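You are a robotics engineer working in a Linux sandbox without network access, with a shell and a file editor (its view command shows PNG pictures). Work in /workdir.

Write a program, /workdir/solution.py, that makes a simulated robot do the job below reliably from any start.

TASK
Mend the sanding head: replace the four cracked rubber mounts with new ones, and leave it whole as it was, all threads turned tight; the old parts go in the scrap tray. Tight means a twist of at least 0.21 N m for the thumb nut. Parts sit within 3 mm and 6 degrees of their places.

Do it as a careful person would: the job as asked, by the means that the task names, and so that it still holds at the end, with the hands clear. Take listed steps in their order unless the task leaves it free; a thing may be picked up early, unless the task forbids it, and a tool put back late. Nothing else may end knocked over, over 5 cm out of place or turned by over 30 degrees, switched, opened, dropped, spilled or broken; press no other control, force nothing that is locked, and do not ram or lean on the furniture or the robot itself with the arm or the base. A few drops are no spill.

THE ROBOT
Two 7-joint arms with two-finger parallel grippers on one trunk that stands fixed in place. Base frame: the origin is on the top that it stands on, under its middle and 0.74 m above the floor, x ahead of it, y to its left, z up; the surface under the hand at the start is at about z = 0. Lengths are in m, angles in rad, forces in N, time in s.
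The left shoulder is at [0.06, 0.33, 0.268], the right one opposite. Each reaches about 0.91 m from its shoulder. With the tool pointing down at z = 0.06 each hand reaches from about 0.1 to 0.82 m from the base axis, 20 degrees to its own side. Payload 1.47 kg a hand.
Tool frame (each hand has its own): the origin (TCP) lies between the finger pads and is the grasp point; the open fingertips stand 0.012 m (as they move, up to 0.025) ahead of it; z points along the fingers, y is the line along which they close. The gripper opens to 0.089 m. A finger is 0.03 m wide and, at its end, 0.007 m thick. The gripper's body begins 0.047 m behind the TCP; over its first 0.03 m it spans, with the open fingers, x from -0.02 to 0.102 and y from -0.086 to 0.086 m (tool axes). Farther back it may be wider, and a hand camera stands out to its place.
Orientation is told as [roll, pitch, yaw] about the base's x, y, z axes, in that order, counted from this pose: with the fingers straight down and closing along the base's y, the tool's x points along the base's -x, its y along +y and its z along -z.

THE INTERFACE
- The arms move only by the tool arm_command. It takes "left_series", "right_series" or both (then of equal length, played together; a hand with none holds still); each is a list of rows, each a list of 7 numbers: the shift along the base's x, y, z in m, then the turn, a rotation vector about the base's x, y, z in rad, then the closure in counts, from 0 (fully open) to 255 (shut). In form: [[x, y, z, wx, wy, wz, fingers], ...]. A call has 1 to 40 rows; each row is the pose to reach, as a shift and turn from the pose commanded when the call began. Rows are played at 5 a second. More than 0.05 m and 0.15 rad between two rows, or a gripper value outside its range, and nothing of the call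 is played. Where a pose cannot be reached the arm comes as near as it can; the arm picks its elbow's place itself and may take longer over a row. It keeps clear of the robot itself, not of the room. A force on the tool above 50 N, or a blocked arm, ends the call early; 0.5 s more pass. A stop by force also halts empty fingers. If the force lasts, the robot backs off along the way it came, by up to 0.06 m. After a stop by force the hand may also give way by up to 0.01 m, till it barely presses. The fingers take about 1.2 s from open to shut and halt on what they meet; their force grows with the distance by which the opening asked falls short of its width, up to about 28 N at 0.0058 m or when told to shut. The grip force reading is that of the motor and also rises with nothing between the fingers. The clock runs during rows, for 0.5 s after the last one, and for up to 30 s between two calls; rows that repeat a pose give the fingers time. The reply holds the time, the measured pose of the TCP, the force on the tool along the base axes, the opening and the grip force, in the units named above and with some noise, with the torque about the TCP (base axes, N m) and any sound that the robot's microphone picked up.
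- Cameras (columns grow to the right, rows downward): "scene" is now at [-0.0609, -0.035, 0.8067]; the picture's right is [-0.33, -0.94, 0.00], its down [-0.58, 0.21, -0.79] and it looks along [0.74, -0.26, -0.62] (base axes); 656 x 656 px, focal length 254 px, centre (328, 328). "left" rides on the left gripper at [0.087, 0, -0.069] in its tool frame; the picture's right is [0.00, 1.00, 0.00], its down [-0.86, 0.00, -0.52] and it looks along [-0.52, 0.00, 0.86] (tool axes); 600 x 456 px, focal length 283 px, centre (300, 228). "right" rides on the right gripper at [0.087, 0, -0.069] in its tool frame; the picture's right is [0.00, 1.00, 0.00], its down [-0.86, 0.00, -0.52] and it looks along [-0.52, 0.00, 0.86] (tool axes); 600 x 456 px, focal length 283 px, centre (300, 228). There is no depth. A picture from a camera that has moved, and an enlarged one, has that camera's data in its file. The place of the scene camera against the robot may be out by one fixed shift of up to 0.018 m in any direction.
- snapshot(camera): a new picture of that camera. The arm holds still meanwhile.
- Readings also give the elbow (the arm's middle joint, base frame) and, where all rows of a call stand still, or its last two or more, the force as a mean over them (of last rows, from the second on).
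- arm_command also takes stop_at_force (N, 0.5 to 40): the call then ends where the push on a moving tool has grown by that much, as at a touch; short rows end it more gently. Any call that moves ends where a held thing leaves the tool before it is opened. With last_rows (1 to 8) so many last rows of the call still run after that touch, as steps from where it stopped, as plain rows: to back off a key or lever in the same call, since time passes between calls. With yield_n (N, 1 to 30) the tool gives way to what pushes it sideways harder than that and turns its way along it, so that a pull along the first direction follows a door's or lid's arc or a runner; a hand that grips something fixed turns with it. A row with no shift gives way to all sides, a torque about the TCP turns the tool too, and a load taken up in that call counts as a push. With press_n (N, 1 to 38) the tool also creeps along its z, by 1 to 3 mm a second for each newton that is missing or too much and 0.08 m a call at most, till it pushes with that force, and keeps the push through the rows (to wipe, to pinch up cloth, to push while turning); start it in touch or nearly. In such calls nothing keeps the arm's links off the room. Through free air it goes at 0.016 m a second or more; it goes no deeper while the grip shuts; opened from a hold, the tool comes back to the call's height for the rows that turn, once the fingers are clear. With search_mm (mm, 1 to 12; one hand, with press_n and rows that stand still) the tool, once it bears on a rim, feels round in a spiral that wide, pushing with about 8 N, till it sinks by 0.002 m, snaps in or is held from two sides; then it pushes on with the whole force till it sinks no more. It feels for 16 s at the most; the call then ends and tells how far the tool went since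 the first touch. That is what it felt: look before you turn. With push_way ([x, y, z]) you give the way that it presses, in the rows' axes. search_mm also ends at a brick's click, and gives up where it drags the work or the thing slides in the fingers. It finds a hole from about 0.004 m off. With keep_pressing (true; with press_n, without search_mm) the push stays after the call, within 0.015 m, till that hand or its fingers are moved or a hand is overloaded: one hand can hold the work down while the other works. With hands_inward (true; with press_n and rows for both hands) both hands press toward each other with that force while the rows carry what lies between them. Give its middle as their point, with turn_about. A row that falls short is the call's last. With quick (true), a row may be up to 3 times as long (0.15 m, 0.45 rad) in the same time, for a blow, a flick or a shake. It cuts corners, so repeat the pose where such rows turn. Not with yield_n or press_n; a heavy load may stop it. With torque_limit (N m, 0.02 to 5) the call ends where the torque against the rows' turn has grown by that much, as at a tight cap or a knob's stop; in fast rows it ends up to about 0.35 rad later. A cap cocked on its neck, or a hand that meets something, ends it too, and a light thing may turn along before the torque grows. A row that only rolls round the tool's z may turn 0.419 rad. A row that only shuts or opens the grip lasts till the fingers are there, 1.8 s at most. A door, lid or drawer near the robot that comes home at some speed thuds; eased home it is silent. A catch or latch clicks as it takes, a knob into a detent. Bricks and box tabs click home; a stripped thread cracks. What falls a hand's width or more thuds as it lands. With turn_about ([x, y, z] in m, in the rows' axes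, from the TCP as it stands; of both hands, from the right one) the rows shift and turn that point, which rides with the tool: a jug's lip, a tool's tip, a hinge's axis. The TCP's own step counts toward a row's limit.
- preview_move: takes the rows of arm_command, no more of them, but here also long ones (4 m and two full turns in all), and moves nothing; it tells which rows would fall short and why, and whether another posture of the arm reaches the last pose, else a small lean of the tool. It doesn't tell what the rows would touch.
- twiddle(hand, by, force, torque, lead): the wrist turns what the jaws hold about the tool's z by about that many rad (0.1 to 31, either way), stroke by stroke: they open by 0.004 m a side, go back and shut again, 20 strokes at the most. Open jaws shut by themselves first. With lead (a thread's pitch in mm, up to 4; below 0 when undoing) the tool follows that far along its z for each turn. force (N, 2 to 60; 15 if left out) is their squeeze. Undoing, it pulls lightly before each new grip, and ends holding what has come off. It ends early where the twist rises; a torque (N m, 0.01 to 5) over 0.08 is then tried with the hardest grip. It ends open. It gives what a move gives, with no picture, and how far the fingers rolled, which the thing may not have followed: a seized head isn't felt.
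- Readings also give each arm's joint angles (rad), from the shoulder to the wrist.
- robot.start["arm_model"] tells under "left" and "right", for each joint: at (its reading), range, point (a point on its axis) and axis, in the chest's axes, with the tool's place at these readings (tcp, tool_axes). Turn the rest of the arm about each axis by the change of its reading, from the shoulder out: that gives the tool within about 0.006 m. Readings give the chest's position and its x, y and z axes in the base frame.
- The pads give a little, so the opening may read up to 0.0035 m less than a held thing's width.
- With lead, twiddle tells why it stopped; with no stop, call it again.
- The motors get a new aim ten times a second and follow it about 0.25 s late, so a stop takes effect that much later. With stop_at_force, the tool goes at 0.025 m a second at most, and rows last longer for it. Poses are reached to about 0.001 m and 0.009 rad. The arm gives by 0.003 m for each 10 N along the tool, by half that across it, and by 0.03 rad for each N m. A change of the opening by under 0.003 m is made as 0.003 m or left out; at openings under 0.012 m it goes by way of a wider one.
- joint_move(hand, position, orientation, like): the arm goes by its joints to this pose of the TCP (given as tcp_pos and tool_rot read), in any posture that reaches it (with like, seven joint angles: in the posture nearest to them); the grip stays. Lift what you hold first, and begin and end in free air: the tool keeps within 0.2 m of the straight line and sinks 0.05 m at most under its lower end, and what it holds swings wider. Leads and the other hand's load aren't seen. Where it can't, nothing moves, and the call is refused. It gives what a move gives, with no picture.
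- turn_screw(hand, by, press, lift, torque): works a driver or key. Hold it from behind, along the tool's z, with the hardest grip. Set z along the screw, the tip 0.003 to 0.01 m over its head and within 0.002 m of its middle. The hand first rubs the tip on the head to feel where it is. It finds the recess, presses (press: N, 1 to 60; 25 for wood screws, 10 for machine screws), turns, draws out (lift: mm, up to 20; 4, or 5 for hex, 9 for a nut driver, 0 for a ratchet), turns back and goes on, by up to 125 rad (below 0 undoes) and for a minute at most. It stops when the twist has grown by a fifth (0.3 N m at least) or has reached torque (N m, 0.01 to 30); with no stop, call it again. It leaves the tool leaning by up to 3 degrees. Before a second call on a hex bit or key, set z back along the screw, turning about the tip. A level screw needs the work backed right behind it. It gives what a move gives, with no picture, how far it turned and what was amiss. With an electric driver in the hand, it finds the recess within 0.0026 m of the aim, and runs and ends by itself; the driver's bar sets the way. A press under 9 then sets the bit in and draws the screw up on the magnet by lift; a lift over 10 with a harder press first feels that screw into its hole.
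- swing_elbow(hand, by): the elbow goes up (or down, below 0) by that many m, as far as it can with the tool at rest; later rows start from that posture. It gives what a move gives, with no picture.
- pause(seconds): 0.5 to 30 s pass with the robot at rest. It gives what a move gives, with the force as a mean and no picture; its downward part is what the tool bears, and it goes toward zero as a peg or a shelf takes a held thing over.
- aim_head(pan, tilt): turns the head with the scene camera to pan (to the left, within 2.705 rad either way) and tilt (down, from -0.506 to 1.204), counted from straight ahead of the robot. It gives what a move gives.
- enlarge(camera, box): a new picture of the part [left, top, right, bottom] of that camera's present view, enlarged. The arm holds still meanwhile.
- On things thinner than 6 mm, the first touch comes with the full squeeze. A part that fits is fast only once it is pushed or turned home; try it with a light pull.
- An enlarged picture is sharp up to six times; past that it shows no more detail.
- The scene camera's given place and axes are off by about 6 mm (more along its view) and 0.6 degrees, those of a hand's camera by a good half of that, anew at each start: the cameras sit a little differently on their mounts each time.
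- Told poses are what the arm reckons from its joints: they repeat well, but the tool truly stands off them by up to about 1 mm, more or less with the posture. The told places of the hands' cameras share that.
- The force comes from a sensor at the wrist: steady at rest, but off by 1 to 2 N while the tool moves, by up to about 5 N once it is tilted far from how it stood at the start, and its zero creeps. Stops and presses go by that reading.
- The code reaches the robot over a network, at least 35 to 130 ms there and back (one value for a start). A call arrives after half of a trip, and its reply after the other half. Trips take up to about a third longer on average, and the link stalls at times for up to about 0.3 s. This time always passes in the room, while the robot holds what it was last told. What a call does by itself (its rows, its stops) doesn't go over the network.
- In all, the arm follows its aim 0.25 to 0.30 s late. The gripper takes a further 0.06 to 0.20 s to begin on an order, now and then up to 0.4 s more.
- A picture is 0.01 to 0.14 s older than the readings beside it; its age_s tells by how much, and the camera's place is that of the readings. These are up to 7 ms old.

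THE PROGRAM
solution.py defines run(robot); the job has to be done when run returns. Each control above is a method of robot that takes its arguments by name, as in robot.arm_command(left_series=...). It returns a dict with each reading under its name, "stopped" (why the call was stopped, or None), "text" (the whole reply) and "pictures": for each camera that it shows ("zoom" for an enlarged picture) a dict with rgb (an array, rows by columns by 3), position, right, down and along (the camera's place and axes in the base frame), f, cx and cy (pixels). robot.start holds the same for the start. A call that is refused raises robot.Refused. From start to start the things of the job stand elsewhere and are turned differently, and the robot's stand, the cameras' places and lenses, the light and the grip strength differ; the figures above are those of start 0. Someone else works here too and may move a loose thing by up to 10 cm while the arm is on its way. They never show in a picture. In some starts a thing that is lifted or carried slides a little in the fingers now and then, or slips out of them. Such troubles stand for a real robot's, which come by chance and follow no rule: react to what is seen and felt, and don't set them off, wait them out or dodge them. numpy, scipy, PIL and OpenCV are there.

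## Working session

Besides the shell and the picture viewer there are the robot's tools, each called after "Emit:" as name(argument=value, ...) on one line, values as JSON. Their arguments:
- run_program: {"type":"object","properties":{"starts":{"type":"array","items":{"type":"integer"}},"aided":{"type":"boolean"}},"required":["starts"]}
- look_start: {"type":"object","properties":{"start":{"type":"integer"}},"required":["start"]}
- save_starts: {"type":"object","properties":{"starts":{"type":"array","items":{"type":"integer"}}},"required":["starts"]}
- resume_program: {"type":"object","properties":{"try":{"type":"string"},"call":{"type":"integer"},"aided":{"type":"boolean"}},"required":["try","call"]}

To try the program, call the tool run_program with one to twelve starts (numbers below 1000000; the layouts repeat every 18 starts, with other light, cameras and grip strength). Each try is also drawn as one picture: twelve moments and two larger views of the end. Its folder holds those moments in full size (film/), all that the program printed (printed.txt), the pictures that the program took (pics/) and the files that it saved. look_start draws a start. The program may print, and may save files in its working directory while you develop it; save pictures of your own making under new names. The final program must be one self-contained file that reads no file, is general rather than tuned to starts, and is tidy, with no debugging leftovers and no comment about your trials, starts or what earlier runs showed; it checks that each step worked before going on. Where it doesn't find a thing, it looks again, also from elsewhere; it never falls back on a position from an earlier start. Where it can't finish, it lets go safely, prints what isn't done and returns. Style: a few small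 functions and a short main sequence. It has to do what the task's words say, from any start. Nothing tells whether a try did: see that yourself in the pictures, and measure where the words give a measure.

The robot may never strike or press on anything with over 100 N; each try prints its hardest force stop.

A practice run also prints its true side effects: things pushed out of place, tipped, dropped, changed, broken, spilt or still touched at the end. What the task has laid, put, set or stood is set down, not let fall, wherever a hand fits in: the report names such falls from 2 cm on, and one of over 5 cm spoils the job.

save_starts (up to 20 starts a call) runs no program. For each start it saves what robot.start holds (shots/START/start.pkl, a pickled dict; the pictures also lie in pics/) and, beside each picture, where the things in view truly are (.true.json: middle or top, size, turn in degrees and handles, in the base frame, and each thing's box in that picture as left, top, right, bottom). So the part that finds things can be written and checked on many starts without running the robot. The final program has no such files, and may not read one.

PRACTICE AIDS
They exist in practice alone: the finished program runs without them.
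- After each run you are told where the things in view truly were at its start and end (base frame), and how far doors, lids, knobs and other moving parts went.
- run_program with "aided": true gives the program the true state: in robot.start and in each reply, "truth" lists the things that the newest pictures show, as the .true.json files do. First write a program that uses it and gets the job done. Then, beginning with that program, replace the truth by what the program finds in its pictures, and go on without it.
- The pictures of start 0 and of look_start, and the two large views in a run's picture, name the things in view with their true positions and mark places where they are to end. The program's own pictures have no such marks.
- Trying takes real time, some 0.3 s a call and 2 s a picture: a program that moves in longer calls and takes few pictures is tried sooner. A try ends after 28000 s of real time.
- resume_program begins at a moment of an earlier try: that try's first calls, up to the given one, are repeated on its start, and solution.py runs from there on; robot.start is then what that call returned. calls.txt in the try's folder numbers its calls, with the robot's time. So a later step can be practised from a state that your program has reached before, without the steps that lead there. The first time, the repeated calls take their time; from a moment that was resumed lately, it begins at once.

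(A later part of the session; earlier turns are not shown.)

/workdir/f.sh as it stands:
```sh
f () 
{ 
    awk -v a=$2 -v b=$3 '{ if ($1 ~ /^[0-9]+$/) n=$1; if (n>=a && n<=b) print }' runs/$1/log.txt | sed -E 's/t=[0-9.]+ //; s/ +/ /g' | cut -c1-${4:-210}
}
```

```bash
cd /workdir; cp dev/main.py solution.py; python3 ev.py 048 25 | cut -c1-150; grep -c "heard: snap" runs/048*/log.txt | tr '\n' ' '
```

```text
== 048_start2000 END calls 403 real 913 t=864.6 searches 0 homes 4 err mean 0.5
    369 RAISE Lost the plate is not where it was seen in pick
    370 SEARCH plate
    376 [pick plate] w=0.0888 left hand out of reach, approached as far as the arm can: row 12 (row 12: joint 1 at its end (1 is at the shou
    378 spot plate score 0.86 share 0.85 err [-0.  -0.8] yaw 0.0 tilt 0 moved 8.1
    378 FOUND plate [0.732  0.4382 0.01  ] err [-0.  -0.8] yaw 0.0 tilt 0
    381 [pick plate] w=0.0 left hand out of reach, approached as far as the arm can: row 1 (row 1: joint 1 at its end (1 is at the should
    393 [pick plate] w=0.0 left hand out of reach, approached as far as the arm can: row 11 (row 11: joint 1 at its end (1 is at the shou
    396 [pick plate] w=0.0 left hand out of reach, approached as far as the arm can: row 1 (row 1: joint 1 at its end (1 is at the should
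    400 [pick plate] w=0.0 the left forearm leant on something, up to 34 N; stopped (left hand): the arm was blocked (forearm on something outside); t
    401 [pick plate] w=0.0 the left forearm leant on something, up to 49 N; stopped (left hand): the arm was blocked (forearm on something outside); t
    401 RAISE Unfinished the elbow cannot be kept clear of the wall in spot
    401 PRINT Stopped: the elbow cannot be kept clear of the wall. Not done: put together, check and withdraw
    402 [pick plate] w=0.0 the left forearm leant on something, up to 7 N
== 048_start2001 END calls 536 real 1312 t=1209.5 searches 3 homes 8 err mean 1.1
    114 release nut dz 5.1
== 048_start2002 END calls 447 real 1214 t=1057.5 searches 1 homes 8 err mean 0.7
    39 NOSPOT block score 0.74 share 0.32 err [ 0.4 -0. ] yaw 0.1 tilt 0 moved 8.6
    39 SEARCH block
    47 spot block score 0.82 share 0.38 err [ 1.1 -0.2] yaw -0.1 tilt 0 moved 0.7
    47 FOUND block [ 0.3101 -0.3592  0.016 ] err [ 1.1 -0.2] yaw -0.1 tilt 0
    210 spot block score 0.83 share 0.28 err [ 0.7 -0.2] yaw 0.1 tilt 0 moved 0.3
    235 spot block score 0.84 share 0.33 err [ 0.7 -0. ] yaw -0.0 tilt 0 moved 0.1
    260 spot block score 0.87 share 0.23 err [ 0.5 -0. ] yaw -0.0 tilt 0 moved 0.2
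    263 spot new mount score 0.89 share 1.00 err [0.2 0.1] yaw -0.0 tilt 0 moved 10.7
    286 spot block score 0.90 share 0.30 err [ 0.6 -0.1] yaw 0.1 tilt 0 moved 0.1
== 048_start2003 END calls 437 real 1196 t=1064.7 searches 0 homes 8 err mean 0.6
    32 spot tray score 0.96 share 0.99 err [0.3 0. ] yaw -0.2 tilt 0 moved 32.2
    35 spot block score 0.82 share 0.51 err [0.3 1.2] yaw -0.8 tilt 0 moved 4.4
== 048_start2004 END calls 530 real 1255 t=1128.4 searches 1 homes 8 err mean 0.8
    66 release pad dz 6.5
    310 spot new mount score 0.90 share 1.00 err [0.5 0.2] yaw 0.0 tilt 0 moved 9.0
== 048_start2005 END calls 12 real 22 t=22.0 searches 0 homes 0 err mean 0.0
    1 [] w=0.0889 the left upper arm leant on something, up to 71 N; stopped in row 3 (left hand): the arm was blocked (upper arm on something outside
    2 [] w=0.0889 the left upper arm leant on something, up to 19 N
    5 [] w=0.0889 the left forearm leant on something, up to 47 N; stopped (left hand): the arm was blocked (forearm on something outside); the comman
    10 RAISE Unfinished the elbow cannot be kept clear of the wall in find_head
    10 PRINT Stopped: the elbow cannot be kept clear of the wall. Not done: survey, take apart, scrap old mounts, fit new mounts, put together, check 
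== 048_start2006 END calls 434 real 1161 t=993.5 searches 0 homes 8 err mean 0.9
    46 release pad dz 5.2
== 048_start2007 END calls 520 real 1302 t=1143.0 searches 0 homes 8 err mean 0.6
== 048_start2008 END calls 520 real 1358 t=1136.2 searches 5 homes 8 err mean 1.2
    140 release plate dz 4.5
    501 release pad dz 3.1
== 048_start2009 END calls 451 real 1232 t=1078.2 searches 2 homes 8 err mean 0.8
    35 spot block score 0.79 share 0.52 err [ 0.7 -0.3] yaw 0.1 tilt 0 moved 6.9
== 048_start2010 END calls 530 real 1246 t=1128.6 searches 0 homes 8 err mean 0.6
    57 spot block score 0.87 share 0.81 err [-1.4  0.7] yaw -0.2 tilt 0 moved 15.8
== 048_start2011 END calls 442 real 1200 t=1056.0 searches 0 homes 8 err mean 0.6
    256 spot new mount score 0.88 share 1.00 err [0.2 0.2] yaw -0.0 tilt 0 moved 9.0
runs/048_start2000/log.txt:0 runs/048_start2001/log.txt:1 runs/048_start2002/log.txt:1 runs/048_start2003/log.txt:1 runs/048_start2004/log.txt:1 runs/048_start2005/log.txt:0 runs/048_start2006/log.txt:1 runs/048_start2007/log.txt:1 runs/048_start2008/log.txt:1 runs/048_start2009/log.txt:1 runs/048_start2010/log.txt:1 runs/048_start2011/log.txt:1 
```

```bash
cd /workdir; source f.sh; f 048_start2005 1 14 420; echo; f 048_start2000 360 403 330 | grep -v "pause\|enlarge\|snapshot\|^ T" | sed -E 's/ F=\[[^]]*\]//; s/ w=[0-9.]+//' | cut -c1-230
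```

```text
 1 arm_com p=[0.3663 0.3902 0.3388] r=[0.007 0.007 0. ] F=[ 0.1 0.5 -0.1] w=0.0889 q=[ 1.21 -1.05 -0.77 2.17 -0.67 1.82 -2.57] ['the left upper arm leant on something, up to 71 N', 'stopped in row 3 (left hand): the arm was blocked (upper arm on something outside); the commanded pose is now the measured one']
 T new rubbe [0.492, 0.23, 0.028] y48.0 t0; new rubbe [0.458, 0.26, 0.028] y48.0 t0; new rubbe [0.425, 0.29, 0.028] y48.0 t0; new rubbe [0.391, 0.32, 0.028] y48.0 t0; pad plate [0.484, 0.435, 0.109] y45.0 t0; sanding p [0.484, 0.435, 0.124] y45.0 t0; cracked r [0.453, 0.378, 0.092] y45.0 t0; cracked r [0.428, 0.404, 0.092] y45.0 t0; spares bl [0.428, 0.261, 0.008] y48.0 t0; scrap tra [0.554, 0.579, 0.015] y-98.0 t0
 2 arm_com p=[0.4866 0.4271 0.3045] r=[ 0.004 0. -0.002] F=[0. 0. 0.3] w=0.0889 q=[ 1.48 -0.9 -1.16 1.91 -0.8 1.66 -2.71] ['the left upper arm leant on something, up to 19 N']
 3 arm_com p=[0.4871 0.4274 0.3045] r=[ 0.004 0. -0.002] F=[0.2 0.2 0.1] w=0.0889 q=[ 1.48 -0.9 -1.16 1.91 -0.8 1.66 -2.71] 
 4 swing_e p=[0.4866 0.427 0.3044] r=[-0.003 -0.005 0. ] F=[0.2 0. 0. ] w=0.0889 q=[ 1.15 -0.45 -1.14 1.96 -0.41 1.39 -3.02] {'by': 0.1} ['left hand out of reach, approached as far as the arm can: row 1']
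 5 joint_m p=[0.4823 0.4275 0.2968] r=[ 0.008 -0.002 0.027] F=[0.6 0.1 0.1] w=0.0889 q=[ 1.11 -0.45 -1.12 2. -0.42 1.37 -2.99] ['the left forearm leant on something, up to 47 N', 'stopped (left hand): the arm was blocked (forearm on something outside); the commanded pose is now the measured one']
 6 joint_m p=[0.4822 0.4275 0.2967] r=[ 0.008 -0.002 0.027] F=[0.6 0.2 0. ] w=0.0889 q=[ 1.11 -0.45 -1.12 2. -0.42 1.37 -2.99] 
 7 arm_com p=[0.6107 0.3308 0.2972] r=[0. 0.004 0.032] F=[0.2 0.2 0.1] w=0.0889 q=[ 2.19 -0.59 -1.82 1.49 -0.57 1.5 -2.75] 
 8 swing_e p=[0.6098 0.3303 0.2968] r=[0. 0.002 0.03 ] F=[0.2 0.1 0. ] w=0.0889 q=[ 2.43 -0.35 -2.27 1.52 -0.27 1.39 -2.93] {'by': 0.1} ['left hand out of reach, approached as far as the arm can: row 1']
 9 joint_m p=[0.6097 0.3304 0.2971] r=[0.004 0.002 0.028] F=[0.1 0.1 0.3] w=0.0889 q=[-0.84 0.43 1.07 1.52 -0.38 1.42 -2.86] 
 10 joint_m p=[0.6096 0.3308 0.2971] r=[0.006 0.004 0.029] F=[ 0. 0.1 -0.1] w=0.0889 q=[ 2.44 -0.35 -2.28 1.52 -0.27 1.4 -2.93] 
RAISE Unfinished the elbow cannot be kept clear of the wall in find_head
PRINT Stopped: the elbow cannot be kept clear of the wall. Not done: survey, take apart, scrap old mounts, fit new mounts, put together, check and withdraw
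 11 arm_com p=[0.6097 0.3301 0.2971] r=[-0.002 -0.002 0.028] F=[0.1 0.3 0. ] w=0.0889 q=[ 2.44 -0.35 -2.28 1.53 -0.26 1.39 -2.94] 
 12 snapshot
 T cracked r [0.541, 0.466, 0.092] y45.0 t0
END calls 12 real 22

 360 arm_com p=[0.5846 0.3795 0.1897] r=[-0.005 -0.005 -2.353] q=[-2.1 -0.92 1.59 1.8 0.94 1.43 0.09] 
 361 arm_com p=[0.7153 0.3819 0.1897] r=[ 0. 0.002 -0.782] q=[-2.61 -1.17 1.7 1.06 1.16 1.66 1.84] 
spot plate score 0.89 share 0.81 err [ 0.4 -0.4] yaw 0.1 tilt 0 moved 0.4
 364 swing_e p=[0.7148 0.382 0.1903] r=[ 0.002 0.002 -0.784] q=[-2.61 -1.31 1.46 1.06 1.39 1.79 1.8 ] {'by': -0.03} 
 365 arm_com p=[0.6756 0.4205 0.1899] r=[-0.002 0.002 -2.358] q=[-2.51 -1.25 1.5 1.3 1.28 1.72 0.08] 
 366 arm_com p=[0.6757 0.4207 0.1898] r=[-0.003 0.002 -2.358] q=[-2.51 -1.25 1.5 1.3 1.28 1.72 0.08] 
 367 arm_com p=[0.6757 0.4217 0.0443] r=[-0.003 0. -2.358] q=[-2.46 -1.46 1.64 1.44 1.44 1.52 0.02] {'stop_at_force': 10} 
 368 arm_com p=[0.6756 0.4216 0.0284] r=[ 0.007 0.002 -2.358] q=[-2.46 -1.47 1.66 1.46 1.47 1.49 0.01] {'stop_at_force': 6} ["stopped in row 8 (left hand): the force on the tool changed by as much as was asked; the commanded pose 
 369 arm_com p=[0.6755 0.4217 0.0284] r=[ 0.005 0.002 -2.359] q=[-2.46 -1.47 1.66 1.46 1.46 1.49 0.01] {'stop_at_force': 6} ["stopped in row 2 (left hand): the force on the tool changed by as much as was asked; the commanded pose 
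RAISE Lost the plate is not where it was seen in pick
 370 arm_com p=[0.6757 0.4215 0.0287] r=[-0.004 -0.002 -2.36 ] q=[-2.47 -1.47 1.66 1.44 1.46 1.5 0.02] 
SEARCH plate
 371 arm_com p=[0.6754 0.4211 0.2294] r=[-0.009 -0.007 -2.358] q=[-2.56 -1.2 1.47 1.2 1.24 1.8 0.11] 
 372 arm_com p=[0.6754 0.4213 0.2294] r=[-0.009 -0.007 -2.358] q=[-2.56 -1.2 1.47 1.2 1.24 1.8 0.11] 
 373 arm_com p=[0.6754 0.4213 0.2294] r=[-0.009 -0.007 -2.358] q=[-2.56 -1.2 1.47 1.2 1.24 1.8 0.11] 
 376 arm_com p=[0.7591 0.3944 0.1908] r=[ 0. -0.008 -0.847] q=[-3.04 -1.29 1.63 0.39 1.42 1.8 2. ] ['left hand out of reach, approached as far as the arm can: row 12 (row 12: joint 1 at its end (1 is at the shoulder); short by 0.0
spot plate score 0.86 share 0.85 err [-0. -0.8] yaw 0.0 tilt 0 moved 8.1
FOUND plate [0.732 0.4382 0.01 ] err [-0. -0.8] yaw 0.0 tilt 0
 379 arm_com p=[0.7578 0.3948 0.1898] r=[ 0.003 0. -0.848] q=[-3. -1.29 1.62 0.44 1.41 1.8 1.98] 
 380 arm_com p=[0.7578 0.3946 0.1899] r=[ 0.002 0.002 -0.848] q=[-3.01 -1.29 1.62 0.42 1.41 1.8 1.99] 
 381 arm_com p=[0.7569 0.3941 0.1997] r=[ 0.007 0. -0.847] q=[-3.05 -1.28 1.63 0.36 1.41 1.82 2.02] ['left hand out of reach, approached as far as the arm can: row 1 (row 1: joint 1 at its end (1 is at the shoulder); short by 0.01
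 382 joint_m p=[0.7571 0.3941 0.1995] r=[ 0.007 0.003 -0.845] q=[-0.1 1.05 0.03 0.52 -0.03 1.57 2.21] 
 383 joint_m p=[0.7571 0.3943 0.1998] r=[ 0.007 0.002 -0.845] q=[-0.1 1.05 0.03 0.52 -0.03 1.57 2.21] 
 384 arm_com p=[0.6096 0.3299 0.2294] r=[ 0.002 0.002 -0.846] q=[ 0.09 0.27 -0.1 1.7 0.03 1.18 2.28] 
 385 joint_m p=[0.6094 0.3304 0.2294] r=[ 0.002 0.004 -0.846] q=[-2.13 -0.69 1.79 1.66 0.68 1.36 1.85] 
 386 arm_com p=[0.7033 0.4097 0.1901] r=[-0.007 -0.007 -2.372] q=[-2.76 -0.86 2.25 1.16 0.64 1.41 0.34] 
 387 arm_com p=[0.704 0.4106 0.1254] r=[-0.005 -0.007 -2.368] q=[-2.74 -0.9 2.29 1.27 0.66 1.26 0.32] {'stop_at_force': 4} 
 388 arm_com p=[0.7032 0.4099 0.0606] r=[-0.003 0. -2.369] q=[-2.75 -0.97 2.35 1.34 0.7 1.12 0.29] {'stop_at_force': 4} 
 389 arm_com p=[0.7038 0.4098 0.0346] r=[ 0.002 0. -2.374] q=[-2.76 -1.01 2.37 1.34 0.74 1.08 0.27] {'stop_at_force': 4} ["stopped in row 11 (left hand): the force on the tool changed by as much as was asked; the commanded pose no
 390 arm_com p=[0.704 0.4098 0.0346] r=[ 0.002 0. -2.375] q=[-2.75 -1.01 2.36 1.34 0.74 1.08 0.27] {'stop_at_force': 4} ["stopped in row 3 (left hand): the force on the tool changed by as much as was asked; the commanded pose now 
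 391 arm_com p=[0.7031 0.41 0.1901] r=[ 0.002 0. -2.374] q=[-2.75 -0.84 2.26 1.18 0.62 1.38 0.34] 
 392 swing_e p=[0.7034 0.4098 0.1903] r=[ 0.002 0. -2.375] q=[-2.66 -0.97 1.99 1.16 0.86 1.49 0.25] {'by': -0.03} 
 393 arm_com p=[0.7584 0.3991 0.1889] r=[ 0.001 -0.002 -1.063] q=[-3.06 -1.23 2.01 0.4 1.04 1.72 1.8 ] ['left hand out of reach, approached as far as the arm can: row 11 (row 11: joint 1 at its end (1 is at the shoulder); short by
spot plate score 0.91 share 0.82 err [-0.3 -0.4] yaw -0.1 tilt 0 moved 0.8
pick plate
 396 arm_com p=[0.7573 0.3991 0.1988] r=[ 0.007 -0.004 -1.063] q=[-3.05 -1.21 2.03 0.42 1.02 1.72 1.8 ] ['left hand out of reach, approached as far as the arm can: row 1 (row 1: joint 1 at its end (1 is at the shoulder); short by 
 397 joint_m p=[0.7569 0.3994 0.1985] r=[ 0.01 -0.004 -1.066] q=[-0.12 1.02 0.07 0.59 -0.06 1.53 2. ] 
 398 joint_m p=[0.7569 0.3993 0.1985] r=[ 0.011 -0.003 -1.065] q=[-0.03 1.03 -0.24 0.57 0.2 1.54 1.92] 
 399 arm_com p=[0.61 0.3298 0.2305] r=[ 0.004 -0.005 -1.065] q=[ 0.25 0.27 -0.28 1.7 0.09 1.17 2.02] 
 400 joint_m p=[0.5761 0.363 0.3663] r=[-0.098 -0.431 -0.649] q=[-0.46 -0.05 0.23 1.8 0.43 1.22 2.12] ['the left forearm leant on something, up to 34 N', 'stopped (left hand): the arm was blocked (forearm on something outside); th
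 401 joint_m p=[0.574 0.3582 0.3674] r=[-0.091 -0.426 -0.66 ] q=[-0.44 -0.06 0.22 1.8 0.43 1.22 2.13] ['the left forearm leant on something, up to 49 N', 'stopped (left hand): the arm was blocked (forearm on something outside); th
RAISE Unfinished the elbow cannot be kept clear of the wall in spot
PRINT Stopped: the elbow cannot be kept clear of the wall. Not done: put together, check and withdraw
 402 arm_com p=[0.5737 0.3591 0.3681] r=[ 0.005 -0.006 -0.658] q=[-0.33 0.14 0.3 1.48 -0.04 1.52 2.46] ['the left forearm leant on something, up to 7 N']
END calls 403 real 913
```

View /workdir/runs/048_start2005/film.png

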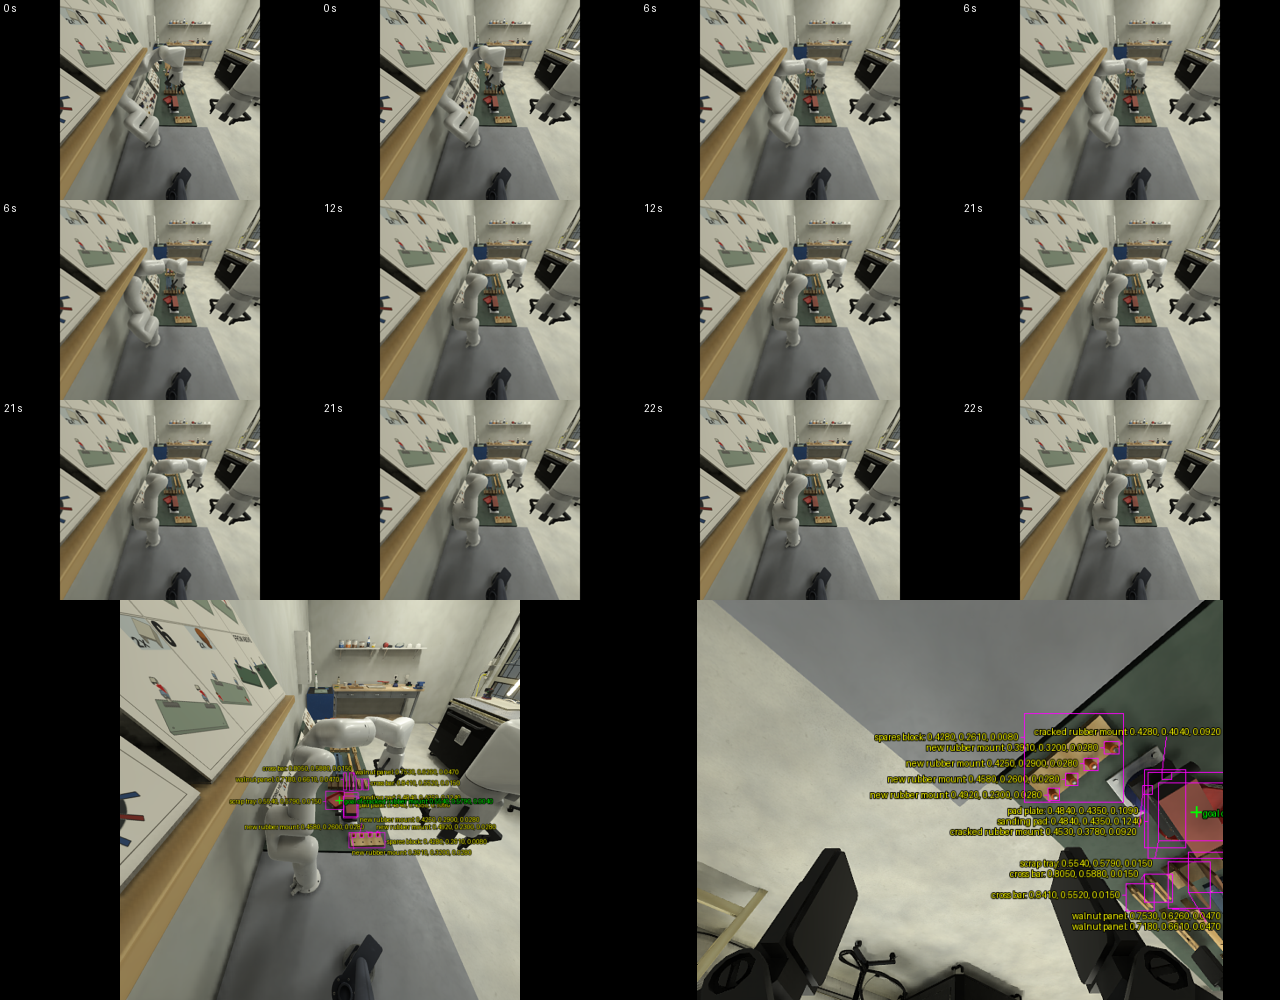

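```bash
cd /workdir; wc -l dev/main.py; sed -n 1,330p dev/main.py
```

```text
964 dev/main.py
"""Replaces the four rubber mounts of a sanding head, working with one arm and its hand camera.

Places on the bench are told in the frame of the head: u along the pad and away from the robot, v to its left.
The yaw of a hand is the direction in which its camera looks; the fingers close across it.
"""
from collections import namedtuple
from contextlib import suppress

import cv2
import numpy as np
from scipy.optimize import least_squares
from scipy.spatial.transform import Rotation

# Ranges of hue in degrees, of saturation, and of brightness as a share of the green bench's (3 where overexposed)
COLOURS = dict(
    red=(-12, 6.2, 0.35, 1, 0.25, 9), salmon=(5.2, 15, 0.3, 0.56, 0.7, 9), rubber=(14, 29.5, 0.28, 1, 0.3, 9),
    orange=(14, 52, 0.58, 1, 3, 9), wood=(29.5, 52, 0.25, 0.58, 0.6, 9), straw=(29.5, 110, 0.2, 0.58, 3, 9),
    brass=(35, 64, 0.58, 1, 0.4, 9), green=(90, 165, 0.07, 0.3, 0.35, 2.5), slate=(175, 290, 0, 0.2, 0.65, 9),
    neutral=(-60, 300, 0, 0.024, 0.9, 9), warm=(-60, 185, 0, 0.07, 0.9, 9), glare=(-60, 300, 0, 0.24, 1.95, 9),
    pale=(-60, 300, 0, 0.2, 0.9, 9), black=(-60, 300, 0, 0.06, 0, 0.88), shade=(-60, 85, 0, 0.16, 0, 0.45))
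STEEL, RUBBER = 'neutral warm glare', 'rubber orange'
BENCH_GREEN, TOP_GREY = np.array([0.878, 1, 0.896]), np.array([0.987, 1, 1.033])

# grip: height of the tool point over the top face; seat: height of that face in the whole head
Kind = namedtuple('Kind', 'name colour length width height grip seat')
PAD = Kind('pad', 'salmon', 0.174, 0.058, 0.034, -0.002, 0.141)
NUT = Kind('nut', 'brass', 0.028, 0.028, 0.012, 0.0145, 0.132)
WASHER = Kind('washer', STEEL, 0.024, 0.024, 0.006, 0.0203, 0.120)
PLATE = Kind('plate', STEEL, 0.170, 0.058, 0.010, 0.0125, 0.114)
OLD = Kind('old mount', RUBBER, 0.016, 0.016, 0.030, 0.009, 0.104)
NEW = Kind('new mount', RUBBER, 0.016, 0.016, 0.030, 0.005, 0.104)
LYING = Kind('lying mount', RUBBER, 0.024, 0.016, 0.016, 0.011, None)
STUD_END = Kind('stud', 'pale', 0.008, 0.008, 0.006, 0, None)
TRAY = Kind('tray', 'red', 0.140, 0.110, 0.030, 0, None)
BLOCK = Kind('block', 'wood straw', 0.176, 0.080, 0.016, 0, None)
FINGER = Kind('finger', None, 0.030, 0.055, 0.065, 0, None)
SURROUNDINGS = Kind('surroundings', None, 0.2, 0.2, 0, 0, None)
# What to look for when a part may lie any way up
OUTLINES = dict.fromkeys((OLD, NEW), OLD._replace(name='mount')) | {PAD: PAD._replace(colour='salmon black shade')}
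# Quarter turns that right a part: its shape as it lies, and for each turn the heights of its middle before and after,
# the grip told from that middle (ahead, up), and the pitch of the hand as it takes hold
TIPPING = {NEW: (LYING, [((0.008, 0.018), (0.016, 0.0185), 1.05)]),
           PAD: (OUTLINES[PAD], [((0.0135, 0.087), (0.075, 0.0155), 1.0), ((0.087, 0.0205), (0.0115, 0.065), 1.4)])}
MOUNT_HOLES = [(0.062, 0.018), (-0.062, 0.018), (0.062, -0.018), (-0.062, -0.018)]
SCRAP_SPOTS = [(0.03, 0.02), (0.03, -0.02), (-0.03, 0.02), (-0.03, -0.02)]
CARRIER_TOP, SPINDLE_TOP, STUD, TRAY_FLOOR = 0.080, 0.131, 0.006, 0.004
THREAD_PITCH, THREAD_LENGTH, NUT_TWIST = 1.25, 0.0075, 0.3

BENCH_VIEWS = [(0.12, -0.12, 0.5), (-0.16, -0.1, 0.5), (-0.18, -0.04, 1)]  # u, v, yaw in half turns
TRAVEL_Z, HIGH_Z, FINGERTIP, WIDE_OPEN, LEG = 0.19, 0.23, 0.025, 0.089, 0.15
UP, FLAT = np.array([0, 0, 1.0]), np.array([1.0, 1.0, 0])


class Unfinished(Exception):
    pass


class Lost(Unfinished):
    pass


def turned(points, yaw):
    cos, sin = np.cos(yaw), np.sin(yaw)
    return np.asarray(points) @ [[cos, sin, 0], [-sin, cos, 0], [0, 0, 1]]


def rotation(angles):
    return Rotation.from_euler('xyz', angles)


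def wrapped(angle, period=2 * np.pi):
    return (angle + period / 2) % period - period / 2


def apart(a, b):
    return np.linalg.norm((a - b)[..., :2], axis=-1)


def lattice(half_x, half_y, step):
    xs, ys = (np.linspace(-half, half, 2 * int(round(half / step)) + 1) for half in (half_x, half_y))
    return np.stack(np.meshgrid(xs, ys, [0.0], indexing='ij'), -1)[:, :, 0]


class Thing:
    """A part or a place for one, told by the middle of its top face."""

    def __init__(self, kind, top, yaw=0.0, loose=True):
        self.kind, self.top, self.yaw, self.loose = kind, np.array(top, float), yaw, loose
        self.lost = False

    @property
    def round(self):
        return self.kind.length == self.kind.width

    def point(self, local):
        return self.top + turned(local, self.yaw)

    def local(self, points):
        return turned(points - self.top, -self.yaw)

    def covers(self, points, margin=0.0):
        return (abs(self.local(points)[..., :2]) < np.array([self.kind.length, self.kind.width]) / 2 + margin).all(-1)

    def move_to(self, place):
        self.top, self.yaw, self.loose = place.top.copy(), place.yaw, place.loose


# ---------------------------------------------------------------- seeing

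def smoothed(picture):
    return cv2.GaussianBlur(picture['rgb'].astype('f4'), (0, 0), 1.0) + 4


def white_balance(picture):
    """The gains that give the bench its true green: it is a large area, a little less red than the greys. Or None."""
    rgb = smoothed(picture)[::7, ::7]
    rgb = rgb[(rgb.min(-1) > 25) & (rgb.max(-1) < 255)]
    tints = np.log(rgb[:, ::2] / rgb[:, 1:2])
    offsets = tints - tints[::10, None]
    alike, greys = (abs(offsets) < 0.04).all(-1), (abs(offsets - [0.13, 0.08]) < [0.035, 0.09]).all(-1)
    best = (alike.sum(1) * greys.sum(1)).argmax()
    if min(alike[best].mean(), greys[best].mean()) < 0.03:
        return None
    bench = rgb[alike[best]]
    return BENCH_GREEN / np.median(bench / bench[:, 1:2], 0) / np.median(bench[:, 1])


def camera_frame(picture):
    return np.array([picture[key] for key in ('position', 'right', 'down', 'along')])


class View:
    """A picture as hue, saturation and brightness, with the place and axes of its camera."""

    def __init__(self, picture, gains, frame, fix=np.zeros(6)):
        self.f, self.centre, self.frame = picture['f'], np.array([picture['cx'], picture['cy']]) - 0.5, frame
        self.rgb = (smoothed(picture) * gains).astype('f4')
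        self.hsv = cv2.cvtColor(self.rgb, cv2.COLOR_RGB2HSV)
        self.hsv[..., 0] = (self.hsv[..., 0] + 60) % 360 - 60
        self.hsv[smoothed(picture).max(-1) > 250, 2] = 3
        self.visible = np.ones(self.hsv.shape[:2], 'u1')
        self.correct(fix)

    def correct(self, fix):
        self.origin = self.frame[0] + fix[:3] @ self.frame[1:]
        self.axes = Rotation.from_rotvec(fix[3:]).as_matrix() @ self.frame[1:]

    def pixel(self, points):
        rays = (points - self.origin) @ self.axes.T
        return rays[..., :2] / np.maximum(rays[..., 2:], 1e-3) * self.f + self.centre

    def place(self, pixels, z):
        rays = np.c_[(pixels - self.centre) / self.f, np.ones(len(pixels))] @ self.axes
        return self.origin + rays * (z - self.origin[2]) / rays[:, 2:]

    def sample(self, image, points):
        return cv2.remap(image.astype('f4'), self.pixel(points).astype('f4'), None, cv2.INTER_LINEAR)

    def shows(self, colour, points):
        masks = [cv2.inRange(self.hsv, COLOURS[name][::2], COLOURS[name][1::2]) for name in colour.split()]
        return self.sample(np.any(masks, 0) * self.visible, points)

    def hide(self, thing):
        outline = thing.point(rim(thing)[0] + 0.005 * rim(thing)[1])
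        pixels = self.pixel(np.vstack([outline, outline - thing.kind.height * UP]))
        cv2.fillConvexPoly(self.visible, cv2.convexHull(np.clip(pixels, -5000, 5000).astype('i4')), 0)


def rim(thing):
    """Points on the edge of the top face and their outward normals, in the thing's own frame."""
    half = np.array([thing.kind.length, thing.kind.width, 0]) / 2
    if thing.round:
        normals = np.array([turned([1, 0, 0], angle) for angle in np.radians(np.arange(0, 360, 7.5))])
        return normals * half, normals
    normals = np.repeat([[1, 0, 0], [0, 1, 0], [-1, 0, 0], [0, -1, 0]], 24, 0)
    return (normals + turned(normals, np.pi / 2) * np.tile(np.linspace(-0.85, 0.85, 24), 4)[:, None]) * half, normals


def stencil(kind, yaw, step):
    border = kind.width / 6
    half = step * np.ceil((np.hypot(kind.length, kind.width) / 2 + border) / step)
    x, y, _ = np.moveaxis(abs(turned(lattice(half, half, step), -yaw)), -1, 0)
    beyond = np.hypot(x, y) - kind.width / 2 if kind.length == kind.width else \
        np.maximum(x - kind.length / 2, y - kind.width / 2)
    inside, around = beyond < 0, (beyond >= 0) & (beyond < border)
    return (inside / inside.sum() - around / around.sum()).astype('f4')


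def match(views, thing, reach, allowed=lambda points: True):
    """The best likeness of the thing within reach of its place, and how like it is, up to 1."""
    kind, step = thing.kind, thing.kind.width / 14
    points = thing.top + lattice(reach + kind.length * 0.7, reach + kind.length * 0.7, step)
    mask = np.max([view.shows(kind.colour, points) for view in views], 0)
    near = (apart(points, thing.top) <= reach) & allowed(points)
    yaws = thing.yaw + np.radians([0] if thing.round else np.arange(-90, 90, 5))
    scores = np.array([cv2.filter2D(mask, -1, stencil(kind, yaw, step)) * near for yaw in yaws])
    turn, i, j = np.unravel_index(scores.argmax(), scores.shape)
    return Thing(kind, points[i, j], yaws[turn]), scores.max()


def edges(view, thing, reach):
    points, normals = rim(thing)
    lines = thing.point(points[:, None] + normals[:, None] * np.linspace(-reach, reach, 31)[:, None])
    inside = view.shows(thing.kind.colour, lines)
    seen = view.sample(view.visible, lines).min(1) > 0.99
    good = seen & (inside[:, :4].mean(1) > 0.9) & (inside[:, -4:].mean(1) < 0.1)
    offsets = (inside.sum(1, keepdims=True) - 15.5) / 15 * reach
    return view.pixel(thing.point(points + normals * offsets))[good], points[good], normals[good]


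def fit(views, thing, reaches, fix=None):
    """Moves the thing onto its edges in the views, and with fix the camera too. Tells the share that agrees."""
    def misfit(x):
        trial = Thing(thing.kind, [x[0], x[1], thing.top[2]], x[2])
        for view in views if fix is not None else []:
            view.correct(x[4:])
        gaps = [((trial.local(view.place(pixels, trial.top[2])) - points) * normals).sum(1) - x[3]
                for view, (pixels, points, normals) in zip(views, found)]
        return np.concatenate(gaps + [x[3:4], 0.05 * (x[:3] - [*thing.top[:2], thing.yaw]) * [1, 1, 0.1]])

    x = np.r_[thing.top[:2], thing.yaw, 0, [] if fix is None else fix]
    for reach in reaches:
        found = [edges(view, thing, reach) for view in views]
        x = least_squares(misfit, x, loss='soft_l1', f_scale=2e-4, max_nfev=100).x
        thing.top[:2], thing.yaw = x[:2], x[2]
    if fix is not None:
        fix[:] = x[4:]
    return (abs(misfit(x)[:-4]) < 7e-4).sum() / len(views) / len(rim(thing)[0])


def measure(view, thing):
    """The thing as a close view shows it, its likeness, and the share of its edges that agree.
    A standing mount is told by the bright end of its stud, with rubber all round it."""
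    def in_rubber(points):
        return np.mean([view.shows(RUBBER, points + step - STUD * UP) for step in 0.8 * rim(thing)[0][::4]], 0) > 0.5

    reach = 0.015 + thing.kind.width / 2
    if thing.kind in (OLD, NEW):
        found, score = match([view], Thing(STUD_END, thing.top + 0.7 * STUD * UP, thing.yaw), reach, in_rubber)
    else:
        found, score = match([view], thing, reach)
    share = fit([view], found, (0.002 + found.kind.width / 10, 0.0025, 0.0015))
    return Thing(thing.kind, [*found.top[:2], thing.top[2]], found.yaw), score, share


# ---------------------------------------------------------------- moving

class Hand:
    def __init__(self, robot, side):
        self.robot, self.side, self.mirror = robot, side, 1 if side == 'left' else -1
        self.shoulder = np.array([0.06, 0.33 * self.mirror, 0])
        self.opening, self.tilt, self.held, self.widths = WIDE_OPEN, (0, 0), None, (0, 0)
        self.gains, self.fix, self.heard = None, np.zeros(6), ''
        self.by_wall = side == 'left'
        self.note(robot.start)
        self.lens = robot.start['pictures'][side]
        frame = camera_frame(self.lens)
        frame[0] -= self.position
        self.camera = rotation(self.angles).inv().apply(frame)

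    def read(self, name):
        return np.array(self.reply[f'{self.side}_{name}'])

    def note(self, reply, trust=1.0):
        """Keeps track of the commanded pose, drawn toward the measured one, and of the thing in the fingers."""
        self.reply, self.heard = reply, self.heard + (reply.get('heard') or '')
        position, angles = self.read('tcp_pos'), self.read('tool_rot')
        if trust < 1 and not reply['stopped'] and np.linalg.norm(position - self.position) < 0.004:
            self.position = self.position + trust * (position - self.position)
            self.angles = self.angles + trust * wrapped(angles - self.angles)
        else:
            expected = self.bearing(position) + np.pi + self.mirror * self.read('joint angles')[6]
            angles[2] = expected + wrapped(angles[2] - expected)
            self.position, self.angles = position, angles
        if self.held and ('left the tool' in reply['text'] or not self.widths[0] < self.read('width') < self.widths[1]):
            lost, self.held = self.held, None
            if lost.loose:
                lost.top[:2] = position[:2]
            raise Lost(f'the {lost.kind.name} is not in the fingers')
        return reply['text']

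    def bearing(self, position):
        return np.arctan2(*(position - self.shoulder)[1::-1])

    def wrist_turn(self, position, yaw):
        return wrapped(yaw - self.bearing(position) - np.pi)

    def unwound(self, position, yaw):
        return self.bearing(position) + np.pi + self.wrist_turn(position, yaw)

    def play(self, rows, trust=0.3, **options):
        series = [[*map(float, row), max(0.0, 255 * (1 - self.opening / WIDE_OPEN))] for row in rows]
        return self.note(self.robot.arm_command(**{self.side + '_series': series}, **options), trust)

    def go(self, position, yaw=None, step=0.035, **options):
        """A straight move with the fingers down, or at the set roll and pitch. False if something stopped it."""
        position = np.array(position, float)
        yaw = self.angles[2] if yaw is None else self.unwound(position, yaw)
        for _ in range(4):
            shift, turn = position - self.position, [*self.tilt, yaw] - self.angles
            count = int(max(1, np.ceil(np.linalg.norm(shift) / step), np.ceil(np.linalg.norm(turn) / 0.14)))
            shares = np.arange(1, min(count, 22) + 1)[:, None] / count
            turns = rotation(self.angles + shares * turn) * rotation(self.angles).inv()
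            self.position, self.angles = self.position + shares[-1] * shift, self.angles + shares[-1] * turn
            self.play(np.c_[shares * shift, turns.as_rotvec()], **options)
            if shares[-1] == 1 or self.reply['stopped']:
                break
        return not self.reply['stopped']

    def level(self, z, **options):
        return self.go([*self.position[:2], z], **options)

    def feel(self, position, force=4):
        """A slow move that ends at a touch; as the force is noisy, a touch has to be felt twice. True if it touched."""
        return not any(self.go(position, step=0.003, stop_at_force=force) for _ in range(2))

    def travel(self, position, yaw, within=0.01):
        """Up, across and down. The arm by the wall goes in short legs and minds its elbow between them."""
        if self.position[2] < TRAVEL_Z - 0.005:
            self.level(TRAVEL_Z)
        if any(self.tilt):
            self.tilt = 0, 0
            self.go(self.position)
        over = np.array([*position[:2], max(TRAVEL_Z, position[2])])
        for _ in range(12 if apart(over, self.shoulder) > (0.23 if self.by_wall else 0.18) else 0):
            self.mind_elbow(over)
            start, turn = self.position, self.unwound(over, yaw) - self.angles[2]
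            share = 1 / max(1, np.ceil(apart(over, start) / LEG), np.ceil(abs(turn) / 1.7)) if self.by_wall else 1
            if not self.go(start + share * (over - start), self.angles[2] + share * turn):
                self.go(start)
```

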